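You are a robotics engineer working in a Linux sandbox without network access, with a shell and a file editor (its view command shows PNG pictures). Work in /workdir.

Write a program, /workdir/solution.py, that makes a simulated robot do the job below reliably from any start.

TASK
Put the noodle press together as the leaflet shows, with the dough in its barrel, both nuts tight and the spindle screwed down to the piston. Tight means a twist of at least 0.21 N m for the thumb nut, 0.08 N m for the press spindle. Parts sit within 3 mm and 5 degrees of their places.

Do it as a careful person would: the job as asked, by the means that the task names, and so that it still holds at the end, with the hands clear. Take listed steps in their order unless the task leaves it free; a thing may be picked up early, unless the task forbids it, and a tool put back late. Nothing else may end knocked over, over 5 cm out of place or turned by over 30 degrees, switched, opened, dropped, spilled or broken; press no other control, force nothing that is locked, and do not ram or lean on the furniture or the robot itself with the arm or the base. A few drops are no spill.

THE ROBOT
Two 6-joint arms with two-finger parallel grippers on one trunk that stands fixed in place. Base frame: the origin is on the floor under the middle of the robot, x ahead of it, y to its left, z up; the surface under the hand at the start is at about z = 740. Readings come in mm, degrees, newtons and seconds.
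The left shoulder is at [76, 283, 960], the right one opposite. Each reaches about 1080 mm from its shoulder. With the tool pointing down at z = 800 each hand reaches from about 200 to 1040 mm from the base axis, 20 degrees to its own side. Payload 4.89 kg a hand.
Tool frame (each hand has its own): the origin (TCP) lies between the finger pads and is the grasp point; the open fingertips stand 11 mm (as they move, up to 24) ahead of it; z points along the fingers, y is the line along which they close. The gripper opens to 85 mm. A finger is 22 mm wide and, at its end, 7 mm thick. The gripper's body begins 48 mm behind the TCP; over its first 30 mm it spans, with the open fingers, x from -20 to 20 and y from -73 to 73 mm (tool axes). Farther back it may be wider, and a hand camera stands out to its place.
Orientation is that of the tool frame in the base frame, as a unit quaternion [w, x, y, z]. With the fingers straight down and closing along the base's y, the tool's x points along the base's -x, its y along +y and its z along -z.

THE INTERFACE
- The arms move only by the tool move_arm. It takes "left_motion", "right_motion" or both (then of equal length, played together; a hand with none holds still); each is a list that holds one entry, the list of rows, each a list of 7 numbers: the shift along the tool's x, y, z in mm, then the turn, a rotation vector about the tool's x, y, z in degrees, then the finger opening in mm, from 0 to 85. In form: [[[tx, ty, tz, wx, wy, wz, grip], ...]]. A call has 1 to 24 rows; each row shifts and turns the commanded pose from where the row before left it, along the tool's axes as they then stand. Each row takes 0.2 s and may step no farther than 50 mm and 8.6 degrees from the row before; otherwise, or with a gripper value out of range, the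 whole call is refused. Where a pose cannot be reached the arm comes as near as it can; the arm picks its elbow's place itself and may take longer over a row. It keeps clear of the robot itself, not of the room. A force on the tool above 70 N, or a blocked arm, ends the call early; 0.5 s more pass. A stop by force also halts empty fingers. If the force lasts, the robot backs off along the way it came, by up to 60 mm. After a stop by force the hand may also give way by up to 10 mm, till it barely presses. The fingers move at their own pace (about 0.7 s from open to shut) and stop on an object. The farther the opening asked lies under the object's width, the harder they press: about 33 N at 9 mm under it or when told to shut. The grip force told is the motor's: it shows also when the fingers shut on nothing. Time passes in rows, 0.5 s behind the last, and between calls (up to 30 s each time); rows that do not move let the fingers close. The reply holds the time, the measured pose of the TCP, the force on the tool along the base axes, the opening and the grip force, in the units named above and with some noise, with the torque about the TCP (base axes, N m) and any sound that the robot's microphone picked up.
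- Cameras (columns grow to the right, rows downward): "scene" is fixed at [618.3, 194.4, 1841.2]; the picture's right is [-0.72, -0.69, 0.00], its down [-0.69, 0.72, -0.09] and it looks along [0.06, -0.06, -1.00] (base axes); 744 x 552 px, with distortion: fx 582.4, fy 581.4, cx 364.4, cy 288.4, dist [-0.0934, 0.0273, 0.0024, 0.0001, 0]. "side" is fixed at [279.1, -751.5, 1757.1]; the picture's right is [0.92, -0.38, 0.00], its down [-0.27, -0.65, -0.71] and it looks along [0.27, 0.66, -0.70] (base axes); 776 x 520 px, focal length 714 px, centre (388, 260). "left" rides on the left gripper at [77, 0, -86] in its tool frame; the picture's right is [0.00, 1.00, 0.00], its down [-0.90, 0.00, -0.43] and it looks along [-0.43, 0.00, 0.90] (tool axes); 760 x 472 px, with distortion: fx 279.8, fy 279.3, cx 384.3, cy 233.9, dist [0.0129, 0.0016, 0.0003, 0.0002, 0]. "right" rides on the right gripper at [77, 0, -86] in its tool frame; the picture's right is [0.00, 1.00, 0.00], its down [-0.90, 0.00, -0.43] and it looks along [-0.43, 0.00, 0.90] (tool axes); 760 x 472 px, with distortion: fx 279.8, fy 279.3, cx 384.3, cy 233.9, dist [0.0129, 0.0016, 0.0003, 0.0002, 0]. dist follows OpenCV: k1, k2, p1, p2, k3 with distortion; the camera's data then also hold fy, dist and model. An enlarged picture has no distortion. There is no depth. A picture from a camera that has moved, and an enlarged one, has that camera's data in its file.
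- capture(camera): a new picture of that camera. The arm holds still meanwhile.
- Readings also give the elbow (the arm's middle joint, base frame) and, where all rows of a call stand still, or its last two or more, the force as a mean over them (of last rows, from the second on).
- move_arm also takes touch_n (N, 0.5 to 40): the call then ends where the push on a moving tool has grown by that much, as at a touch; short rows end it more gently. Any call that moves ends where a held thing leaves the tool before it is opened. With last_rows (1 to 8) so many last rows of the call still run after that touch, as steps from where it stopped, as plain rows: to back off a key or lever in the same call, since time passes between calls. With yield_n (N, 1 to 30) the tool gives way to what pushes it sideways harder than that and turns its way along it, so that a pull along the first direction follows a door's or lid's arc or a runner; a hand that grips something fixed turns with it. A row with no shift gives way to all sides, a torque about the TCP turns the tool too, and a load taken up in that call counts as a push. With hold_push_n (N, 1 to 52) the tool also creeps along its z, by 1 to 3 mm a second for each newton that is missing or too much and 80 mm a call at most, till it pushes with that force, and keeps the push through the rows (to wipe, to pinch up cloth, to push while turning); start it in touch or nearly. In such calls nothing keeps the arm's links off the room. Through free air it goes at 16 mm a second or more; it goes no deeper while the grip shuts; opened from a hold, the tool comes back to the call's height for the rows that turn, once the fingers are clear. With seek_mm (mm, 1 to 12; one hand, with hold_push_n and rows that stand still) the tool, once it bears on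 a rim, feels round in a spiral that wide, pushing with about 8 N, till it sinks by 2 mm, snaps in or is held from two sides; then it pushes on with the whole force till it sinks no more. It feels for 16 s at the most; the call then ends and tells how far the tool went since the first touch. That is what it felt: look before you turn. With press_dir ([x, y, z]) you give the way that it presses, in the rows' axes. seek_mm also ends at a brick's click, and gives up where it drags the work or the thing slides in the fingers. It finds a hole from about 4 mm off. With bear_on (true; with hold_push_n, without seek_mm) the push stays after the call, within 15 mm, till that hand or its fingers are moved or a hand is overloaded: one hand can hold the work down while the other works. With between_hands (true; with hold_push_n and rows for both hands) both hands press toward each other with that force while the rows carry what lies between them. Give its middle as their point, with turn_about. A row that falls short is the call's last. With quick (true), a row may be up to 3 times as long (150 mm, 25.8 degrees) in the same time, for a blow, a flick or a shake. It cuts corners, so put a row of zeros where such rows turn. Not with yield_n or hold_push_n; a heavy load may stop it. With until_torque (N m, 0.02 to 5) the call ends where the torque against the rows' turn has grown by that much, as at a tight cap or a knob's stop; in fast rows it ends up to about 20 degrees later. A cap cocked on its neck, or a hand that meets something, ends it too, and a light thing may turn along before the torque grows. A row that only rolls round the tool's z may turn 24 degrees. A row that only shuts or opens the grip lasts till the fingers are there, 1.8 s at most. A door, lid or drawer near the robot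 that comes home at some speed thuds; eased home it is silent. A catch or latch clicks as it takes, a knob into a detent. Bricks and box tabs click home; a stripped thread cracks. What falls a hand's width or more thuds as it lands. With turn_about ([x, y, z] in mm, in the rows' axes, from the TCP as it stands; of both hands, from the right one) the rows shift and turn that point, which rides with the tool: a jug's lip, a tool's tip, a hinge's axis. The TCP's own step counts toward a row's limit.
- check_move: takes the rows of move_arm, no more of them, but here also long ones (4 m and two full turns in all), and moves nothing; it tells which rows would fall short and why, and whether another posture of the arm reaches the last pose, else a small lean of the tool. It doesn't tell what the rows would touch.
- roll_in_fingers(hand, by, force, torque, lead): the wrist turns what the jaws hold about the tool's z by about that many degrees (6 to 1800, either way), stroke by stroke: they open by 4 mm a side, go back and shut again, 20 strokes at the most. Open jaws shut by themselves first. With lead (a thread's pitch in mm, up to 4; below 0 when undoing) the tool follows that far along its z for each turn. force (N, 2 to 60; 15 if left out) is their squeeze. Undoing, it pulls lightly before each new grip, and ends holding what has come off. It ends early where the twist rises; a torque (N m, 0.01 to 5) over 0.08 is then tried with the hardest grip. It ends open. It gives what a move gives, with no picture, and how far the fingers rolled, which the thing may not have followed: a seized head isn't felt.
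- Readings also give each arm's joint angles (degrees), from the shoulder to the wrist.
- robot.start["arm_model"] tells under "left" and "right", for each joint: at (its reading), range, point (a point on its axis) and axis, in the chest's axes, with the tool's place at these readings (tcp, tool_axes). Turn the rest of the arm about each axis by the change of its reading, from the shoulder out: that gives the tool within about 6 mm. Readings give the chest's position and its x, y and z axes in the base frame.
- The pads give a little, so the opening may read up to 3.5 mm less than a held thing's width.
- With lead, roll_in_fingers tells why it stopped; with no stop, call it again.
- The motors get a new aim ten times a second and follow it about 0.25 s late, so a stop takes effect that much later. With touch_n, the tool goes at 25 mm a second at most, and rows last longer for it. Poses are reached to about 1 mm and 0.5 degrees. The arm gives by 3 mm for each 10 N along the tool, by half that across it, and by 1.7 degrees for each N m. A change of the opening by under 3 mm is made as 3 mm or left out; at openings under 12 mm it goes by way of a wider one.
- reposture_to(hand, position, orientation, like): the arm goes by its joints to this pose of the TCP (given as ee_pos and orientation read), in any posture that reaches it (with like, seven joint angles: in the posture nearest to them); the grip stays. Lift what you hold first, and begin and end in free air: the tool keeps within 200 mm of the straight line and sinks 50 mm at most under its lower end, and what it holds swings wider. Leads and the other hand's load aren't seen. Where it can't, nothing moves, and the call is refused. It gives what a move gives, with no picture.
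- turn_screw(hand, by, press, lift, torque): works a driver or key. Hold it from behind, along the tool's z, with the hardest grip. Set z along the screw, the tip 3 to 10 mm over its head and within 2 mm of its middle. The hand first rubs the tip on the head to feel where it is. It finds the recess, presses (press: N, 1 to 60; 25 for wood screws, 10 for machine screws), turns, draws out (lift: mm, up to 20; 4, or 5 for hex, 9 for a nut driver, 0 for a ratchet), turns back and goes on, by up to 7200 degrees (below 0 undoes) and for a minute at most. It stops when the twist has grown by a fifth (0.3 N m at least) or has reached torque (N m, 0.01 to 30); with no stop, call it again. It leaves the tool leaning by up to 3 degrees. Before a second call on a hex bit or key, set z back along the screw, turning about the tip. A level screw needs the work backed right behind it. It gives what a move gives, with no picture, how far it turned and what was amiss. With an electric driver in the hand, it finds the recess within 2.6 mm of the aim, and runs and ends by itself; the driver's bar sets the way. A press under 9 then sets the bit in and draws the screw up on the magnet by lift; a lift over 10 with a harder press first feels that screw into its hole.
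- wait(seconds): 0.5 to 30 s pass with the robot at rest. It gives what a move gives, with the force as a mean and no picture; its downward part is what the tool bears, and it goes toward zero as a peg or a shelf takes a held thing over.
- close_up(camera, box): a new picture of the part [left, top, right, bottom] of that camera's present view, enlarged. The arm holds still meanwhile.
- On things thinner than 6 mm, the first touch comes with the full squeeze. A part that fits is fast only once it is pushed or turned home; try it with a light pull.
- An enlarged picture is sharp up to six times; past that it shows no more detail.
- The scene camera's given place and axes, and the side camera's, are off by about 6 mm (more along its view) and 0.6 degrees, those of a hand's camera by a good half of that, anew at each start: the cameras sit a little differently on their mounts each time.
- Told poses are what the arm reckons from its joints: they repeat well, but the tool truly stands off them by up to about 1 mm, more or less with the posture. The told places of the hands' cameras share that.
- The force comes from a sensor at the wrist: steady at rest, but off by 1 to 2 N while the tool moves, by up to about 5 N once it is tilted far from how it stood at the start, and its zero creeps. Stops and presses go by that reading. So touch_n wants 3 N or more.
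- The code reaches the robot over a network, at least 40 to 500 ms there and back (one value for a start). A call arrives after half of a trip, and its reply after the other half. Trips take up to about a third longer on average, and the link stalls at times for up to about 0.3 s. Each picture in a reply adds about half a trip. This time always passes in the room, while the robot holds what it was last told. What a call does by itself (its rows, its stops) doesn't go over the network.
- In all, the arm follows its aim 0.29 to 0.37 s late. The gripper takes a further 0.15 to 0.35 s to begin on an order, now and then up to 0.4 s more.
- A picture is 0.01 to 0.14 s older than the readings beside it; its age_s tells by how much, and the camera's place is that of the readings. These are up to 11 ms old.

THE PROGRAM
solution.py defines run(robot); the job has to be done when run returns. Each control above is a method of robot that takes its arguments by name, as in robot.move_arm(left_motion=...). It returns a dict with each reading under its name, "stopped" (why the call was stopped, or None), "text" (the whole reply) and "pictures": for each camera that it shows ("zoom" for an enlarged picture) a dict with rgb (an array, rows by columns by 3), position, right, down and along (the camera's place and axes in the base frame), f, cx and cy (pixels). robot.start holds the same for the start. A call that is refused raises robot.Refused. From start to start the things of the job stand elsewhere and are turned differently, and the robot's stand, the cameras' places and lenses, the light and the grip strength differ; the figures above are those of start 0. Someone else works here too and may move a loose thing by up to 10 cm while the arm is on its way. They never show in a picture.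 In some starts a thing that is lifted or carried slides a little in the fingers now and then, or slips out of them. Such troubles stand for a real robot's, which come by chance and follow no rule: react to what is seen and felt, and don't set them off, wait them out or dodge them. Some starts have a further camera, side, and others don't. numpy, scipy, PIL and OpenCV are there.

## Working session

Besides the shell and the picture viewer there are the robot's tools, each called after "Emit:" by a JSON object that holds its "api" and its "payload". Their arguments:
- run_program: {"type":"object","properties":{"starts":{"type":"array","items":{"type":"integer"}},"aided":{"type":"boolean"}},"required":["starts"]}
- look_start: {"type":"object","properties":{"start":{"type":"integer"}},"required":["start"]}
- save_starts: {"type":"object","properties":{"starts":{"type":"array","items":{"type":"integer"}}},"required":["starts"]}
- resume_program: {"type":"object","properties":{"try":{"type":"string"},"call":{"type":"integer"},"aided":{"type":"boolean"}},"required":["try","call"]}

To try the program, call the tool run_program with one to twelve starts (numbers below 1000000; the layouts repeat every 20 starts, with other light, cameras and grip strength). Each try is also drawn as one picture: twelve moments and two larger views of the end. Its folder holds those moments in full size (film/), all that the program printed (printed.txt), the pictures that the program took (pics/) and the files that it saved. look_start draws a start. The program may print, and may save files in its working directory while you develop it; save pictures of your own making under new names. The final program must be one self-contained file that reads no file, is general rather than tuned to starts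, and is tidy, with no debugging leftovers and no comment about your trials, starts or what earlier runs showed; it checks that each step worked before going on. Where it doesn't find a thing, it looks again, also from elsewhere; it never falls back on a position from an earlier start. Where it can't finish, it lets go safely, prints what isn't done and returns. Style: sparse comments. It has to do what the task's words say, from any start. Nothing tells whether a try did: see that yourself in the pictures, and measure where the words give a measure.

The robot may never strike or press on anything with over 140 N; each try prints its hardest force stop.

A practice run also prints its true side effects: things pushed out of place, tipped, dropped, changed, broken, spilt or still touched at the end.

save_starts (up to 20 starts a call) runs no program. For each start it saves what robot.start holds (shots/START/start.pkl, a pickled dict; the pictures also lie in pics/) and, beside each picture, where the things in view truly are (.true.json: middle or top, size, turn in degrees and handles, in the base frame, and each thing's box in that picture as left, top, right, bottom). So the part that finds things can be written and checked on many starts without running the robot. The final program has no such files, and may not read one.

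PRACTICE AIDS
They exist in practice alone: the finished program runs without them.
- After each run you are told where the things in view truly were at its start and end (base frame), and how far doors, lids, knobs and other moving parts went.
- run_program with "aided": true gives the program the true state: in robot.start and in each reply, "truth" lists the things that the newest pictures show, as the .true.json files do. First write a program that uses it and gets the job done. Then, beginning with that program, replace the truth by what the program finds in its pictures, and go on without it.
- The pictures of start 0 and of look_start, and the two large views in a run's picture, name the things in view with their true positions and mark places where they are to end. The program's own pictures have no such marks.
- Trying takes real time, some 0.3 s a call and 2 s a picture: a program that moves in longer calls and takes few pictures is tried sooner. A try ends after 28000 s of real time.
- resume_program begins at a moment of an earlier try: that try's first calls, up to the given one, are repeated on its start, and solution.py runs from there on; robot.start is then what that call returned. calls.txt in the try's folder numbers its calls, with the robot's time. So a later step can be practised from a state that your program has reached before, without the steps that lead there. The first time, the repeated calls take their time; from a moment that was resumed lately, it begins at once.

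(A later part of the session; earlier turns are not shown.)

```bash
cd /workdir; cat src/80_job.py
```

```text
# ---------------------------------------------------------------- the job

PATIENCE = 12
LOOKOUTS = [(-110, 0), (0, -150), (0, 150), (110, 0), *itertools.product((-130, 130, 340), (-400, 400))]


class Job:
    def __init__(self, robot):
        link = Link(robot)
        self.hands = [Hand(link, side) for side in INWARD]
        self.world = World(link, self.hands)
        self.doubted, self.tight, self.calibrated = set(), set(), False

    def missing(self):
        return [step for step in STEPS
                if not self.world.mounted(step) or step.kind in THREADS and step not in self.tight]

    def assemble(self):
        """Takes the steps in their order, and looks at everything anew after each setback."""
        setbacks, unsure = Counter(), True
        while self.missing() and max(setbacks.values(), default=0) < PATIENCE:
            step = self.missing()[0]
            try:
                if unsure:
                    self.survey()
                else:
                    self.advance(step, whim=setbacks[step])
                    self.doubted.clear()
                unsure = False
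            except (Setback, ValueError) as setback:
                print(f"{step.kind}: {setback}")
                setbacks[step] += 1
                unsure = True

    def advance(self, step, whim):
        world, rounds = self.world, itertools.count()
        while not world.mounted(step):
            if next(rounds) == 4:
                raise Setback("no grip leads to its place")
            thing = self.choose(step)
            hand = self.nearest(thing.middle)
            self.inspect(hand, thing)
            if world.sits(thing.pose, step, unscrewed(step)):
                self.confirm(hand, thing, step, unscrewed(step))
                self.rest(hand)
            else:
                self.carry_out(self.study(hand, thing, step, whim), thing, step)
        if step.kind in THREADS:
            self.tighten(world.mounted(step))

    def carry_out(self, plan, thing, step):
        if plan.grip is None:
            self.drag(plan, thing)
        else:
            mouth = raised(self.world.goal(step), step.slide + 15)[:3, 3] - thing.pose[:3, 3]
            self.pick(plan, thing, max(LIFT, mouth[2] * (norm(mouth[:2]) < 12)))
            if plan.final:
                self.insert(plan, step)
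            elif plan.sequel:
                self.hand_over(plan, plan.sequel, thing)
            else:
                self.put_down(plan.hand, plan.goal, plan.release)
        self.rest(plan.hand)

    def travel(self, hand, goal):
        hand.follow(route(self.world, hand, goal))
        hand.check_load()
        if norm((hand.pose - goal)[:3, 3]) > 8 or norm(rotvec(inv(hand.pose) @ goal)) > 4:
            raise Setback(f"the {hand.side} hand did not get through")

    def rest(self, hand):
        self.travel(hand, post(self.world, hand.side))

    def nearest(self, point):
        return min(self.hands, key=lambda hand: norm(point - arm_base(hand.side)))

    def withdraw(self):
        """Puts down what the hands hold and takes them away from the table."""
        for hand in self.hands:
            if not hand.load and norm((hand.pose - self.world.partner(hand).pose)[:3, 3]) < PARTING:
                hand.line(backed(hand.pose, PARTING), 15.0)
        for hand in sorted(self.hands, key=lambda hand: -hand.pose[0, 3]):
            hand.check_load()
            if hand.load:
                self.put_down(hand, *Planner(self.world, hand.load.thing, [hand]).way_down())
            if self.world.spots is None:
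                hand.line(raised(hand.pose, max(0, 1060 - hand.pose[2, 3])))
            self.travel(hand, parking(hand.side))

    def survey(self):
        world = self.world
        self.withdraw()
        self.calibrated &= world.look_over()
        if not self.calibrated:
            self.calibrate()
        for hand in self.hands:
            self.rest(hand)
        for part in world.exposed():
            hand = self.nearest(part.middle)
            self.confirm(hand, part, part.step)
            self.rest(hand)

    def calibrate(self):
        """Finds from several views of the foot where it stands and how the cameras sit on the hands."""
        world, foot, shots = self.world, self.world.foot, []
        marks = foot.shape.points[:60]
        for k, hand in enumerate(self.hands):
            eyes = []
            for yaw in (-100, 100, 0):
                like = at(turn(z=yaw) @ DOWN, foot.middle + 150 * UP)
                self.travel(hand, viewpoint(world, hand, foot, like, eyes))
                picture = world.snap(hand, foot.points, 30)
                found = refit(foot, [picture], [15, 15, 5, 0.7, 0.7, 2], world.press()[1:])
                if found.score < CONVINCING:
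                    raise Setback("the foot is not where it seemed to be")
                eyes.append(picture.pose[:3, 3])
                shots.append((k, picture.gripper[0], apply(inv(picture.pose) @ found.pose, marks)))
            self.rest(hand)

        def model(x):
            errors = x[4:].reshape(2, 9) * [3, 3, 3, 0.3, 0.3, 0.3, 0.6, 0.6, 0.6]
            pose = foot.pose @ shift(*x[:3] * [20, 20, 0.3]) @ turn(z=2 * x[3])
            return pose, MOUNT @ nudges(errors[:, :6]), errors[:, 6:]

        def misses(x):
            pose, mounts, biases = model(x)
            return np.r_[x, np.ravel([apply(shift(*biases[k]) @ tool @ mounts[k], seen) - apply(pose, marks)
                                      for k, tool, seen in shots]) * 0.7]

        pose, mounts, biases = model(least_squares(misses, np.zeros(22)).x)
        for hand, mount, bias in zip(self.hands, mounts, biases):
            hand.mount, hand.bias = mount, hand.bias + bias
        world.recentre(pose @ inv(foot.pose))
        self.calibrated = True

    def search(self, thing):
        """Looks for a thing with the hands' cameras, first round the press and then all over the table."""
        world = self.world
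        for offset in LOOKOUTS:
            spot = world.spots[norm(world.spots[:, :2] - world.foot.middle[:2] - offset, axis=1).argmin()]
            hand = self.nearest(spot)
            with suppress(Setback):
                self.travel(hand, viewpoint(world, hand, Thing("rest", shift(*spot)), at(DOWN, spot + 150 * UP)))
                world.find(thing, world.snap(hand))
            self.rest(hand)
            if thing.pose is not None:
                return
        raise Setback("it is nowhere to be seen")

    def choose(self, step):
        things = [thing for thing in self.world.loose() if thing.kind == step.kind]
        if all(thing.pose is None for thing in things):
            self.search(things[0])
        return min((thing for thing in things if thing.pose is not None),
                   key=lambda thing: norm(thing.middle - self.world.goal(step)[:3, 3]))

    def glance(self, hand, target):
        """Makes sure that the things round the target are still where they were."""
        world = self.world
        picture = world.snap(hand)
        for thing in set(world.loose()) & set(world.standing()):
            others = world.standing(thing)
            if (norm(thing.middle - target.middle) < thing.shape.radius + 130
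                    and visibility(picture, thing, others) > 0.6):
                found = fit([thing], [picture], [5, 5, 0, 0, 0, 1.5], others, finest=0.6)
                if found.score > CONVINCING:
                    thing.place(found.pose)
                elif found.score < DOUBTFUL and thing not in self.doubted:
                    self.doubted.add(thing)
                    raise Setback(f"the {thing.kind} is not where it was")

    def inspect(self, hand, thing):
        pictures, like = [], at(DOWN, thing.middle + 100 * UP)
        hand.grip(85)
        for _ in range(2):
            like = viewpoint(self.world, hand, thing, like, [picture.pose[:3, 3] for picture in pictures])
            self.travel(hand, like)
            if not pictures:
                self.glance(hand, thing)
            pictures.append(self.world.snap(hand, thing.points, 40 if thing.strayed else 15))
        self.world.measure(thing, pictures)

    def study(self, hand, thing, step, whim):
        plan = Planner(self.world, thing, [hand], whim).direct(thing.pose, step)
        if plan.cost < 16:
            return plan
        self.rest(hand)
        return Planner(self.world, thing, self.hands, whim).plan(step)

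    def drag(self, plan, thing):
        hand = plan.hand
        hand.grip(0)
        self.travel(hand, backed(plan.tool))
        if hand.feel(backed(plan.tool, -5), 4) and (hand.pose - plan.tool)[2, 3] < 5:
            downward = (-hand.pose[2, :3]).tolist()
            hand.line(plan.goal @ inv(thing.pose) @ hand.pose, 4.0, hold_push_n=7, press_dir=downward)
            thing.place(plan.goal)
        thing.strayed = True
        hand.line(backed(hand.pose), 15.0)

    def pick(self, plan, thing, rise):
        world, hand = self.world, plan.hand
        hand.grip(plan.opening)
        self.travel(hand, backed(plan.tool))
        found = fit([thing], [world.snap(hand, thing.points, 10)], [1.2, 1.2, 0, 0, 0, 0.3], world.standing(thing))
        if found.score < CONVINCING:
            raise Setback("it is no longer where it was")
        tool = found.pose @ inv(thing.pose) @ plan.tool
        thing.place(found.pose)
        self.seize(plan._replace(tool=tool), thing)
        hand.feel(raised(tool, rise), 12)
        hand.check_load()
        if hand.pose[2, 3] < tool[2, 3] + rise - 5:
            hand.feel(tool, 12)
            self.let_go(hand, plan.opening)
            raise Setback("it caught on something")

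    def seize(self, plan, thing, retreat=APPROACH):
        hand = plan.hand
        hand.line(backed(plan.tool, APPROACH - 5))
        hand.feel(plan.tool, 4)
        if norm((hand.pose - plan.tool)[:3, 3]) > 3:
            hand.line(backed(plan.tool, retreat))
            raise Setback("the fingers met something")
        hand.aim(plan.tool, np.zeros(3))
        if thing.kind == "dough":
            hand.clasp(plan.width, 1.5 if thing.strayed else 0.6)
        else:
            hand.grip(0)
        hand.load = Load(thing, plan.grip, plan.width)
        if not hand.holds():
            self.let_go(hand, plan.opening, retreat)
            raise Setback("the fingers missed it")
        thing.place(None)

    def let_go(self, hand, opening, retreat=APPROACH):
        if not self.world.partner(hand).load:
            hand.load.thing.place(hand.pose @ inv(hand.load.grip))
        hand.load = None
        hand.release(opening)
        hand.line(backed(hand.pose, retreat), 15.0)

    def hand_over(self, give, take, thing):
        """Passes the thing to the other hand, which sets it down the right way up."""
        self.travel(give.hand, give.goal @ give.grip)
        take.hand.grip(take.opening)
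        self.travel(take.hand, backed(take.tool, PARTING))
        self.seize(take, thing, PARTING)
        self.let_go(give.hand, give.release, PARTING)
        self.rest(give.hand)
        self.put_down(take.hand, *Planner(self.world, thing, [take.hand]).way_down())
        self.rest(take.hand)

    def put_down(self, hand, goal, opening):
        tool = goal @ hand.load.grip
        self.travel(hand, raised(tool, LIFT))
        hand.feel(raised(tool, -1.5), 4)
        hand.load.thing.strayed = True
        self.let_go(hand, opening)

    def line_up(self, hand, goal):
        """Sees how the thing sits in the fingers, brings it to the goal, and gives the tool's pose for that."""
        world, kind = self.world, hand.load.thing.kind
        for _ in range(3):
            ghost, press = Thing(kind, hand.pose @ inv(hand.load.grip)), world.press()
            pictures = world.watch(hand, ghost)
            found = refit(ghost, pictures, [1.5, 0.7, 1.5, 0.7, 1.5, 0.7], press, hand.pose)
            rolling = 6 * np.abs(hand.load.grip[2, :3])
            slid = refit(ghost, pictures, [7, 1.5, 7, *rolling + [2, 10, 3]], press, hand.pose)
            if slid.score > found.score + 0.02:
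                found = slid
            if found.score < DOUBTFUL:
                raise Setback("it has shifted in the fingers")
            hand.load, goal = hand.load._replace(grip=inv(found.pose) @ hand.pose), seated(kind, goal, found.pose)
            hand.line(goal @ hand.load.grip, 10.0)
            hand.check_load()
            if norm(apply(goal - found.pose, ghost.shape.points), axis=1).max() < 4:
                break
        return goal @ hand.load.grip

    def insert(self, plan, step):
        """Puts the held thing in its place. If it slips out close to there, it may have fallen right in."""
        hand, thing = plan.hand, plan.hand.load.thing
        try:
            self.guide(plan, step.slide - step.short)
            self.let_go(hand, plan.release)
        except Setback:
            if hand.load or apart(hand.pose, plan.goal @ plan.grip) > 90:
                raise
            hand.grip(plan.release)
            self.rest(hand)
            thing.place(raised(plan.goal, unscrewed(step) - step.short))
        self.confirm(hand, thing, step, unscrewed(step))

    def guide(self, plan, depth):
        hand, above = plan.hand, raised(plan.goal, depth + 25)
        self.travel(hand, above @ plan.grip)
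        for _ in range(4):
            tool = self.line_up(hand, above)
            hand.aim(raised(tool, -20), inv(hand.load.grip)[:3, 3])
            hand.check_load()
            if self.lower(hand, tool[2, 3] - 25 - depth, depth):
                return
            hand.line(raised(hand.pose, (tool - hand.pose)[2, 3]), 10.0)
            hand.check_load()
        raise Setback("it does not go in")

    def lower(self, hand, height, depth):
        """Slides the held thing home, giving way where it rubs, and tells whether it got there."""
        for force in (5, 8, 11):
            push = hand.reading("wrist_force")
            hand.feel(raised(hand.pose, height - 1 - hand.pose[2, 3]), force)
            left = hand.pose[2, 3] - height
            if left < 2.5 or not hand.holds():
                return True
            if left > depth - 3:
                return False
            hand.line(shift(*0.25 * (hand.reading("wrist_force") - push)[:2].clip(-6, 6), 1.5) @ hand.pose)
        return left < 6

    def confirm(self, hand, thing, step, proud=0):
        """Checks that a thing sits in its place. Where it does not seem to, views from other sides are added."""
        world, pictures, eyes = self.world, self.world.watch(hand, thing), []
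        found = world.at_seat(thing, step, proud, pictures)
        with suppress(Setback):
            while len(eyes) < 2 and (found is None or not world.sits(found, step, proud)):
                self.travel(hand, viewpoint(world, hand, thing, at(DOWN, thing.middle + 100 * UP), eyes))
                pictures.append(world.watch(hand, thing)[0])
                eyes.append(pictures[-1].pose[:3, 3])
                found = world.at_seat(thing, step, proud, pictures[1:])
        thing.step = None
        if found is None:
            thing.lose()
            raise Setback(f"the {thing.kind} is not to be seen in its place")
        thing.place(found)
        if not world.sits(found, step, proud):
            raise Setback(f"the {thing.kind} does not sit right")
        world.mount(thing, step)

    def take_hold(self, hand, thing, seat):
        """Sets the open fingers round a screwed thing with the wrist wound back, and gives the wrist's roll."""
        thread, grip = THREADS[thing.kind], grip_of(HOLDS[thing.kind][-1])
        tools = [pose @ grip for pose in spins(spun(seat, thing.pose), SPIN.get(thing.kind))]
        tool = max((T for T in tools if spare(hand.side, T) > 0), key=lambda T: posture(hand.side, T)[5])
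        roll = posture(hand.side, tool)[5]
        if norm((hand.pose - tool)[:3, 3]) > 20:
            self.travel(hand, backed(tool))
        else:
            if thread.lift:
                hand.line(backed(hand.pose, thread.lift))
            hand.roll(posture(hand.side, hand.pose)[5] - roll)
        if hand.pose[2, 3] > tool[2, 3] + 5 and hand.feel(tool, 5):
            hand.line(backed(tool))
            raise Setback("the fingers met something")
        hand.aim(tool, np.zeros(3))
        return roll

    def tighten(self, thing):
        """Runs a screwed thing down in strokes, then turns on by degrees until the twist is safely reached."""
        thread, hold, hand = THREADS[thing.kind], HOLDS[thing.kind][-1], self.nearest(thing.middle)
        seat = raised(self.world.goal(thing.step), 2)
        free_run = 360 * (thing.pose[2, 3] - seat[2, 3]) / thread.pitch
        snug, tight, margin = False, False, 0.09
        hand.grip(hold.width + 14)
        for _ in range(24):
            stroke = self.take_hold(hand, thing, seat) - thread.end
            slack = hand.twist() if snug else 0
            hand.grip(0)
            if abs(hand.width - hold.width) > 5:
                break
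            if snug:
                for _ in range(16):
                    hand.roll(3, pitch=thread.pitch)
                    if tight := hand.twist() - slack > thread.twist + margin:
                        break
                snug, margin = False, max(margin - 0.03, 0.03)
            else:
                hand.line(backed(hand.pose, -0.8))
                snug = hand.roll(stroke, 24.0 if free_run > stroke else 14.0, thread.pitch, until_torque=0.09)
                free_run -= stroke
            thing.place(spun(thing.pose, hand.pose @ inv(grip_of(hold))))
            if tight:
                break
            hand.grip(hold.width + 14)
        hand.grip(hold.width + 14)
        hand.line(backed(hand.pose), 15.0)
        self.confirm(hand, thing, thing.step, 0 if tight else thing.step.short)
        if not tight:
            raise Setback("it does not get tight")
        self.tight.add(thing.step)
        self.rest(hand)

    def finish(self):
        try:
            self.withdraw()
        except Setback as setback:
            print(f"The hands stay over the table: {setback}")
            for hand in self.hands:
                if hand.load:
                    hand.feel(raised(hand.pose, self.world.height - hand.pose[2, 3]), 4)
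                    self.let_go(hand, hand.load.width + 9)


def run(robot):
    job = Job(robot)
    job.assemble()
    job.finish()
    missing = [step.kind for step in job.missing()]
    print("Not done: " + ", ".join(missing) if missing else "The noodle press is put together.")
```

```bash
cd /workdir; cat src/50_hand.py; cat src/20_parts.py
```

```text
# ---------------------------------------------------------------- driving the robot

class Setback(Exception):
    """Something did not go as planned; the job looks again and goes on from what it finds."""


class Link:
    """The robot with its latest readings."""

    def __init__(self, robot):
        self.robot, self.readings = robot, {}
        self.call("wait", seconds=0.5)

    def call(self, control, **arguments):
        try:
            reply = getattr(self.robot, control)(**arguments)
        except self.robot.Refused as refusal:
            raise Setback(f"{control} was refused: {refusal}") from refusal
        self.readings.update(reply)
        return reply

    def close_up(self, camera, size, low, high):
        extent = np.minimum(np.max((high - low) / size) * size, size - 1)
        low = np.clip((low + high - extent) / 2, 0, size - extent)
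        return developed(self.call("close_up", camera=camera, box=[int(v) for v in (*low, *(low + extent))]))


MOUNT = shift(77, 0, -86) @ turn(y=-25.5) @ turn(z=90)
Load = namedtuple("Load", "thing grip width")


class Hand:
    def __init__(self, link, side):
        self.link, self.side, self.load, self.mount, self.bias = link, side, None, MOUNT, np.zeros(3)
        self.opening = min(round(self.width), 85)
        self.wide = developed(link.call("capture", camera=side))
        self.offsets = [(self.wide.pose @ inv(MOUNT))[:3, 3] - self.reading("ee_pos")]
        self.table_tones = [commonest(self.wide.tones[::8, ::8].reshape(-1, 3))]

    def reading(self, name):
        return np.array(self.link.readings[f"{self.side}_{name}"], float)

    @property
    def pose(self):
        T = shift(*self.reading("ee_pos") + np.mean(self.offsets, axis=0) + self.bias)
        T[:3, :3] = Rotation.from_quat(np.roll(self.reading("orientation"), -1)).as_matrix()
        return T

    @property
    def width(self):
        return float(self.reading("grip_width"))

    @property
    def table_tone(self):
        usual, latest = np.median(self.table_tones, axis=0), self.table_tones[-1]
        return usual if len(self.table_tones) > 3 and norm((latest - usual)[:2]) > 0.05 else latest

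    @property
    def span(self):
        return self.load.width if self.load else self.opening

    def squeeze(self):
        return np.mean([self.link.call("wait", seconds=0.5)[f"{self.side}_gripper_force"] for _ in range(4)])

    def holds(self):
        """Whether the load is still between the fingers. Dough is held too lightly to be felt, so it is looked at."""
        if self.load.thing.kind == "dough":
            ghost = Thing("dough", self.pose @ inv(self.load.grip))
            return fit([ghost], [self.snap()], [3, 1, 4, 1, 6, 1], axes=self.pose, finest=0.6).score > DOUBTFUL
        return self.reading("gripper_force") > 8 and max(self.load.width - 7, 1.5) < self.width < self.load.width + 7

    def check_load(self):
        if self.load and not self.holds():
            self.load.thing.lose()
            self.load = None
            raise Setback("it slipped out of the fingers")

    def run(self, steps, **guards):
        """Plays steps of the tool and tells whether they were cut short."""
        rows = [[*map(float, step), float(self.opening)][:7] for step in steps]
        return any(self.link.call("move_arm", **{f"{self.side}_motion": [rows[k:k + 24]]}, **guards)["stopped"]
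                   for k in range(0, len(rows), 24))

    def follow(self, poses, **guards):
        moves = [inv(a) @ b for a, b in zip([self.pose, *poses], poses)]
        stopped = self.run([[*T[:3, 3], *rotvec(T)] for T in moves], **guards)
        if stopped and "left the tool" in self.link.readings["stopped"] and self.load and self.holds():
            reached = np.argmin([norm((pose - self.pose) * [60, 60, 60, 1]) for pose in poses])
            return self.follow(poses[reached + 1:], **guards)
        return stopped

    def line(self, goal, step=25.0, **guards):
        start = self.pose
        count = int(max(norm(goal[:3, 3] - start[:3, 3]) / step, norm(rotvec(inv(start) @ goal)) / 4)) + 1
        return self.follow([between(start, goal, (k + 1) / count) for k in range(count)], **guards)

    def aim(self, goal, point):
        """Brings a point that rides with the tool to where it is when the tool is at the goal."""
        if norm((goal - self.pose)[:3, 3]) > 3 or norm(rotvec(inv(goal) @ self.pose)[:2]) > 0.7:
            self.line(goal, 15.0)
        for _ in range(3):
            miss = apply(goal, point) - apply(self.pose, point)
            if norm(miss * [1, 1, 0.6]) > 0.7:
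                self.line(shift(*miss) @ self.pose)

    def roll(self, angle, pace=24.0, pitch=0.0, **guards):
        count = int(abs(angle) / pace) + 1
        return self.run([np.array([0, 0, pitch / 360, 0, 0, 1]) * angle / count] * count, **guards)

    def feel(self, goal, force):
        return self.line(goal, 5.0 + norm(goal[:3, 3] - self.pose[:3, 3]) // 110 * 5, touch_n=force)

    def grip(self, opening):
        self.opening = min(opening, 85)
        self.run([np.zeros(6)])

    def clasp(self, width, force):
        """Closes on something soft no farther than it takes to feel that force."""
        for less in (2, 3, 4):
            self.grip(width + 7)
            self.grip(width - less)
            if self.squeeze() > force:
                return

    def release(self, opening):
        """Opens the fingers. A light clasp is eased first, so that the thing slides out straight."""
        if self.opening:
            self.grip(self.opening + 3)
        self.grip(opening)

    def twist(self):
        self.run([np.zeros(6)] * 3)
        return self.reading("moment")[2]

    def view(self, tool):
        return View(tool @ self.mount, self.wide.lens, self.wide.size, (tool, self.span))

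    def snap(self, points=None, margin=0.0):
        """A picture from the hand's camera: the whole view, or a close-up of some points."""
        if points is None:
            picture = developed(self.link.call("capture", camera=self.side))
        else:
            view = self.view(self.pose)
            uv, margin = view.project(points), margin * view.scale(points.mean(0))
            margin = np.maximum(margin, (view.size / 6 - np.ptp(uv, axis=0)) / 2)
            picture = self.link.close_up(self.side, view.size, uv.min(0) - margin, uv.max(0) + margin)
        tool = picture.pose @ inv(MOUNT)
        self.offsets.append(tool[:3, 3] - self.reading("ee_pos"))
        tool = shift(*self.bias) @ tool
        picture.pose, picture.gripper = tool @ self.mount, (tool, round(self.width))
        picture.table_tone = self.table_tone
        return picture


# ---------------------------------------------------------------- the things of the job

def rod(paint, radius, low, high, chamfer=0.0, frame=np.eye(4)):
    corners = [(radius - chamfer, low), (radius, low + chamfer), (radius, high - chamfer), (radius - chamfer, high)]
    return Lathe(paint, [(0, low), *dict.fromkeys(corners), (0, high)], frame)


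COLUMN_OFFSET = 66.0
HOLDER_SOCKETS = (-70, -15, 15, 70)
COLUMN_HOLES = [(x, 10.8, 5.4, 1.1) for x in (-COLUMN_OFFSET, COLUMN_OFFSET)]
HANDLE = shift(z=79.6) @ turn(x=90)
SHAPES = {
    "foot": Shape(
        Slab("red", 190, 120, 0, 14, 26, bevel=0.6),
        Lathe("red", [(37.4, 14), (40.8, 14), (40.8, 17.7), (37.4, 17.7)]),
        *[Slab("red", 30, 30, 14, 38, 4.5, [(0, 18.5, 0, 1.3)], shift(x)) for x in (-COLUMN_OFFSET, COLUMN_OFFSET)]),
    "holder": Shape(Slab("wood", 210, 70, 0, 38, 6)),
    "rest": Shape(Slab("wood", 68, 20, 0, 6), *[Slab("wood", 12, 150, 0, 16, frame=shift(x)) for x in (-40, 40)]),
    "saucer": Shape(Lathe("green", [(0, 0), (28, 0), (42, 12), (28, 4), (0, 4)])),
    "dish": Shape(Lathe("steel", [(0, 0), (34, 0), (46, 29), (44.8, 29), (33.2, 1.2), (0, 1.2)])),
    "column": Shape(Slab("steel", 18, 18, 0, 66), rod("steel", 5, 66, 180), rod("steel", 4, 180, 198)),
    "plate": Shape(Slab("light", 168, 56, 0, 8, 20.5, [*COLUMN_HOLES, (0, 40, 20, 1.3)])),
    "die": Shape(Lathe("brass", [(0, 0), (18.2, 0), (19.6, 1.4), (19.6, 8), (27, 8), (27, 21), (24, 21),
                                 (22.5, 19.5), (22.5, 12), (0, 12)])),
    "barrel": Shape(Lathe("steel", [(19, 0), (22, 0), (22, 58), (24.5, 58), (24.5, 62), (20.5, 62), (19, 60.5)])),
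    "dough": Shape(Lathe("dough", [(0, 0), (13, 0), (16.5, 5), (16.5, 45), (13, 50), (0, 50)])),
    "piston": Shape(rod("light", 18.5, 0, 16, 1.5), rod("light", 9, 14, 36, 1.2)),
    "tube": Shape(Lathe("light", [(6.75, 0), (11, 0), (11, 94), (6.75, 94), (5.5, 92.7), (5.5, 1.3)])),
    "bar": Shape(Slab("red", 168, 32, 0, 12, 14, [*COLUMN_HOLES, (0, 15, 7.5, 0)]),
                 Lathe("brass", [(7.5, 12), (13.9, 12), (13.9, 22), (9, 22), (7.5, 20.5)])),
    "nut": Shape(Lathe("brass", [(5.5, 0), (9, 0), (9, 4), (4.2, 4), (4.2, 1.3)]),
                 Lathe("black", [(4.2, 4), (14.8, 4), (14.8, 17), (5.5, 17), (4.2, 15.7)])),
    "spindle": Shape(rod("steel", 6.8, 0, 66, 1.2), rod("black", 14, 65, 92.3, 1.2),
                     rod("steel", 5, -32, 32, frame=HANDLE),
                     rod("black", 7.2, -51.3, -31, frame=HANDLE), rod("black", 7.2, 31, 51.3, frame=HANDLE)),
}

# The turn about its axis after which a thing looks the same again; the others are round.
SPIN = {"foot": 180, "holder": 180, "rest": 180, "column": 90, "plate": 180, "bar": 180, "spindle": 180}
REVERSIBLE = {"tube", "dough", "plate"}

# Parts that can be knocked out of the press, each with the part that keeps it in.
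KEEPERS = {"dish": None, "die": "barrel", "barrel": "dough", "dough": "piston", "piston": "bar"}

# The ways in which a thing can rest, the usual one first, and those in which it is put down if not upright.
UPRIGHT, LYING, UPTURNED = np.eye(4), turn(y=90), turn(x=180)
ATTITUDES = {kind: [UPRIGHT] for kind in SHAPES} | {
    "dish": [UPRIGHT, UPTURNED], "column": [UPRIGHT, LYING], "die": [UPRIGHT, LYING, UPTURNED],
    "barrel": [UPRIGHT, turn(y=87.5), UPTURNED], "dough": [UPRIGHT, LYING], "tube": [UPRIGHT, LYING],
    "piston": [UPRIGHT, LYING, turn(y=115), UPTURNED], "nut": [UPRIGHT, LYING, UPTURNED],
    "bar": [UPRIGHT, turn(x=90), UPTURNED], "spindle": [LYING, turn(y=50), UPTURNED]}
RESTS = {"column": [LYING], "spindle": [LYING], "dough": [UPRIGHT, LYING]}

# A way to hold a part: the frame between the pads, the width there, how far the fingertips reach past it,
# the turns about the part's axis and the tilts about the closing line that are possible, and a cost.
Hold = namedtuple("Hold", "frame width depth turns tilts cost")
ROUND, SQUARE, ENDS = range(0, 360, 15), range(0, 360, 90), (0, 180)
STEEP, ANY = (0, 15, 30), (0, 15, 30, 45, 60, 75, 90, 120, 135, 150, 180)
HOLDS = {
    "dish": [Hold(shift(0, 42, 22) @ turn(x=-22), 5, 10, ROUND, (0, 15), 0)],
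    "column": [Hold(shift(z=165), 10, 15, ROUND, STEEP, 0), Hold(shift(z=56), 18, 3, SQUARE, ANY[3:8], 2)],
    "plate": [*[Hold(shift(0, y, 4), 11, 6, ENDS, STEEP, 0) for y in (-22.5, 22.5)],
              Hold(shift(z=4), 56, 4, ENDS, STEEP, 4)],
    "die": [Hold(shift(z=15), 54, 4.5, ROUND, ANY, 0)],
    "barrel": [Hold(shift(z=58), 49, 17, ROUND, (0, 15), 0), Hold(shift(z=32), 44, 10, ROUND, ANY[3:], 2)],
    "dough": [Hold(shift(z=42), 33, 8, ROUND, ANY[:7], 0), Hold(shift(z=28), 33, 8, ROUND, ANY[:7], 1)],
    "piston": [Hold(shift(z=28), 18, 8, ROUND, ANY[:7], 0), Hold(shift(z=9), 37, 6, ROUND, ANY, 2)],
    "tube": [Hold(shift(z=80), 22, 14, ROUND, ANY[:4], 0), Hold(shift(z=55), 22, 6, ROUND, ANY[3:8], 1)],
    "bar": [Hold(shift(z=6), 32, 4, ENDS, ANY[:4], 0),
            *[Hold(shift(x, 0, 6), 32, 4, ENDS, ANY, 3) for x in (-28, 28)],
            *[Hold(shift(x, 8 * y, 6) @ turn(x=-90 * y) @ turn(z=half), 12, 6, ENDS, STEEP, 3)
              for x in (-30, 30) for y in (-1, 1) for half in ENDS]],
    "nut": [Hold(shift(z=10.5), 30, 7.5, ROUND, ANY, 0)],
    "spindle": [Hold(shift(z=47), 14, 6.5, ENDS, (55, 70, 90, 110, 125), 0),
                Hold(shift(z=22), 14, 6.5, ENDS, (90, 110, 70), 6),
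                *[Hold(HANDLE @ shift(z=40) @ turn(z=half), 14, 6.5, ENDS, (90, 70, 110), 5) for half in ENDS],
                Hold(shift(z=81) @ turn(z=90), 28, 4, ENDS, (0,), 0)],
}

# The leaflet's steps: the place along and above the foot, how far the part slides to get there,
# and how far above it the hand lets go.
Step = namedtuple("Step", "kind along height slide short")
STEPS = [Step("dish", 0, 14, 12, 0), *[Step("column", x, 14, 24, 0) for x in (COLUMN_OFFSET, -COLUMN_OFFSET)],
         Step("plate", 0, 80, 132, 0), Step("die", 0, 80, 8, 0), Step("barrel", 0, 92, 9, 0),
         Step("dough", 0, 92, 62, 33), Step("piston", 0, 142, 12, 2),
         *[Step("tube", x, 88, 124, 0) for x in (-COLUMN_OFFSET, COLUMN_OFFSET)], Step("bar", 0, 182, 30, 0),
         *[Step("nut", x, 194, 18, 7) for x in (COLUMN_OFFSET, -COLUMN_OFFSET)], Step("spindle", 0, 178, 26, 16)]

# Pitch, the wrist's roll at the end of a stroke, the lift that frees the fingers, and the twist asked for in N m.
Thread = namedtuple("Thread", "pitch end lift twist")
THREADS = {"nut": Thread(1.25, -160, 0, 0.21), "spindle": Thread(4.0, -90, 32, 0.08)}


class Thing:
    def __init__(self, kind, pose=None):
        self.kind, self.shape, self.step = kind, SHAPES[kind], None
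        self.strayed, self.decoys = False, []
        self.place(pose)

    def place(self, pose):
        self.pose = pose
        if pose is not None:
            self.points, self.middle = apply(pose, self.shape.points), apply(pose, self.shape.middle)

    def lose(self):
        self.pose, self.strayed = None, True


def unscrewed(step):
    """How far a part stands proud of its place before it is screwed down."""
    return step.short if step.kind in THREADS else 0


def both_ways(kind, pose):
    return [pose, pose @ shift(z=SHAPES[kind].high[2]) @ UPTURNED] if kind in REVERSIBLE else [pose]


def spins(pose, period=None):
    return [pose @ turn(z=yaw) for yaw in range(0, 360, period or 15)]


def spun(pose, like, period=None):
    """The pose, turned about its axis to resemble another."""
    R = inv(pose) @ like
    angle = heading([R[0, 0] + R[1, 1], R[1, 0] - R[0, 1]])
    return pose @ turn(z=round(angle / period) * period if period else angle)


def aligned(kind, pose, like):
    return spun(max(both_ways(kind, pose), key=lambda T: T[:3, 2] @ like[:3, 2]), like, SPIN.get(kind))


def seated(kind, goal, like):
    """Of all the ways in which a thing can sit at the goal, the one nearest to a pose."""
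    return spun(goal, like) if kind in THREADS else aligned(kind, goal, like)
```

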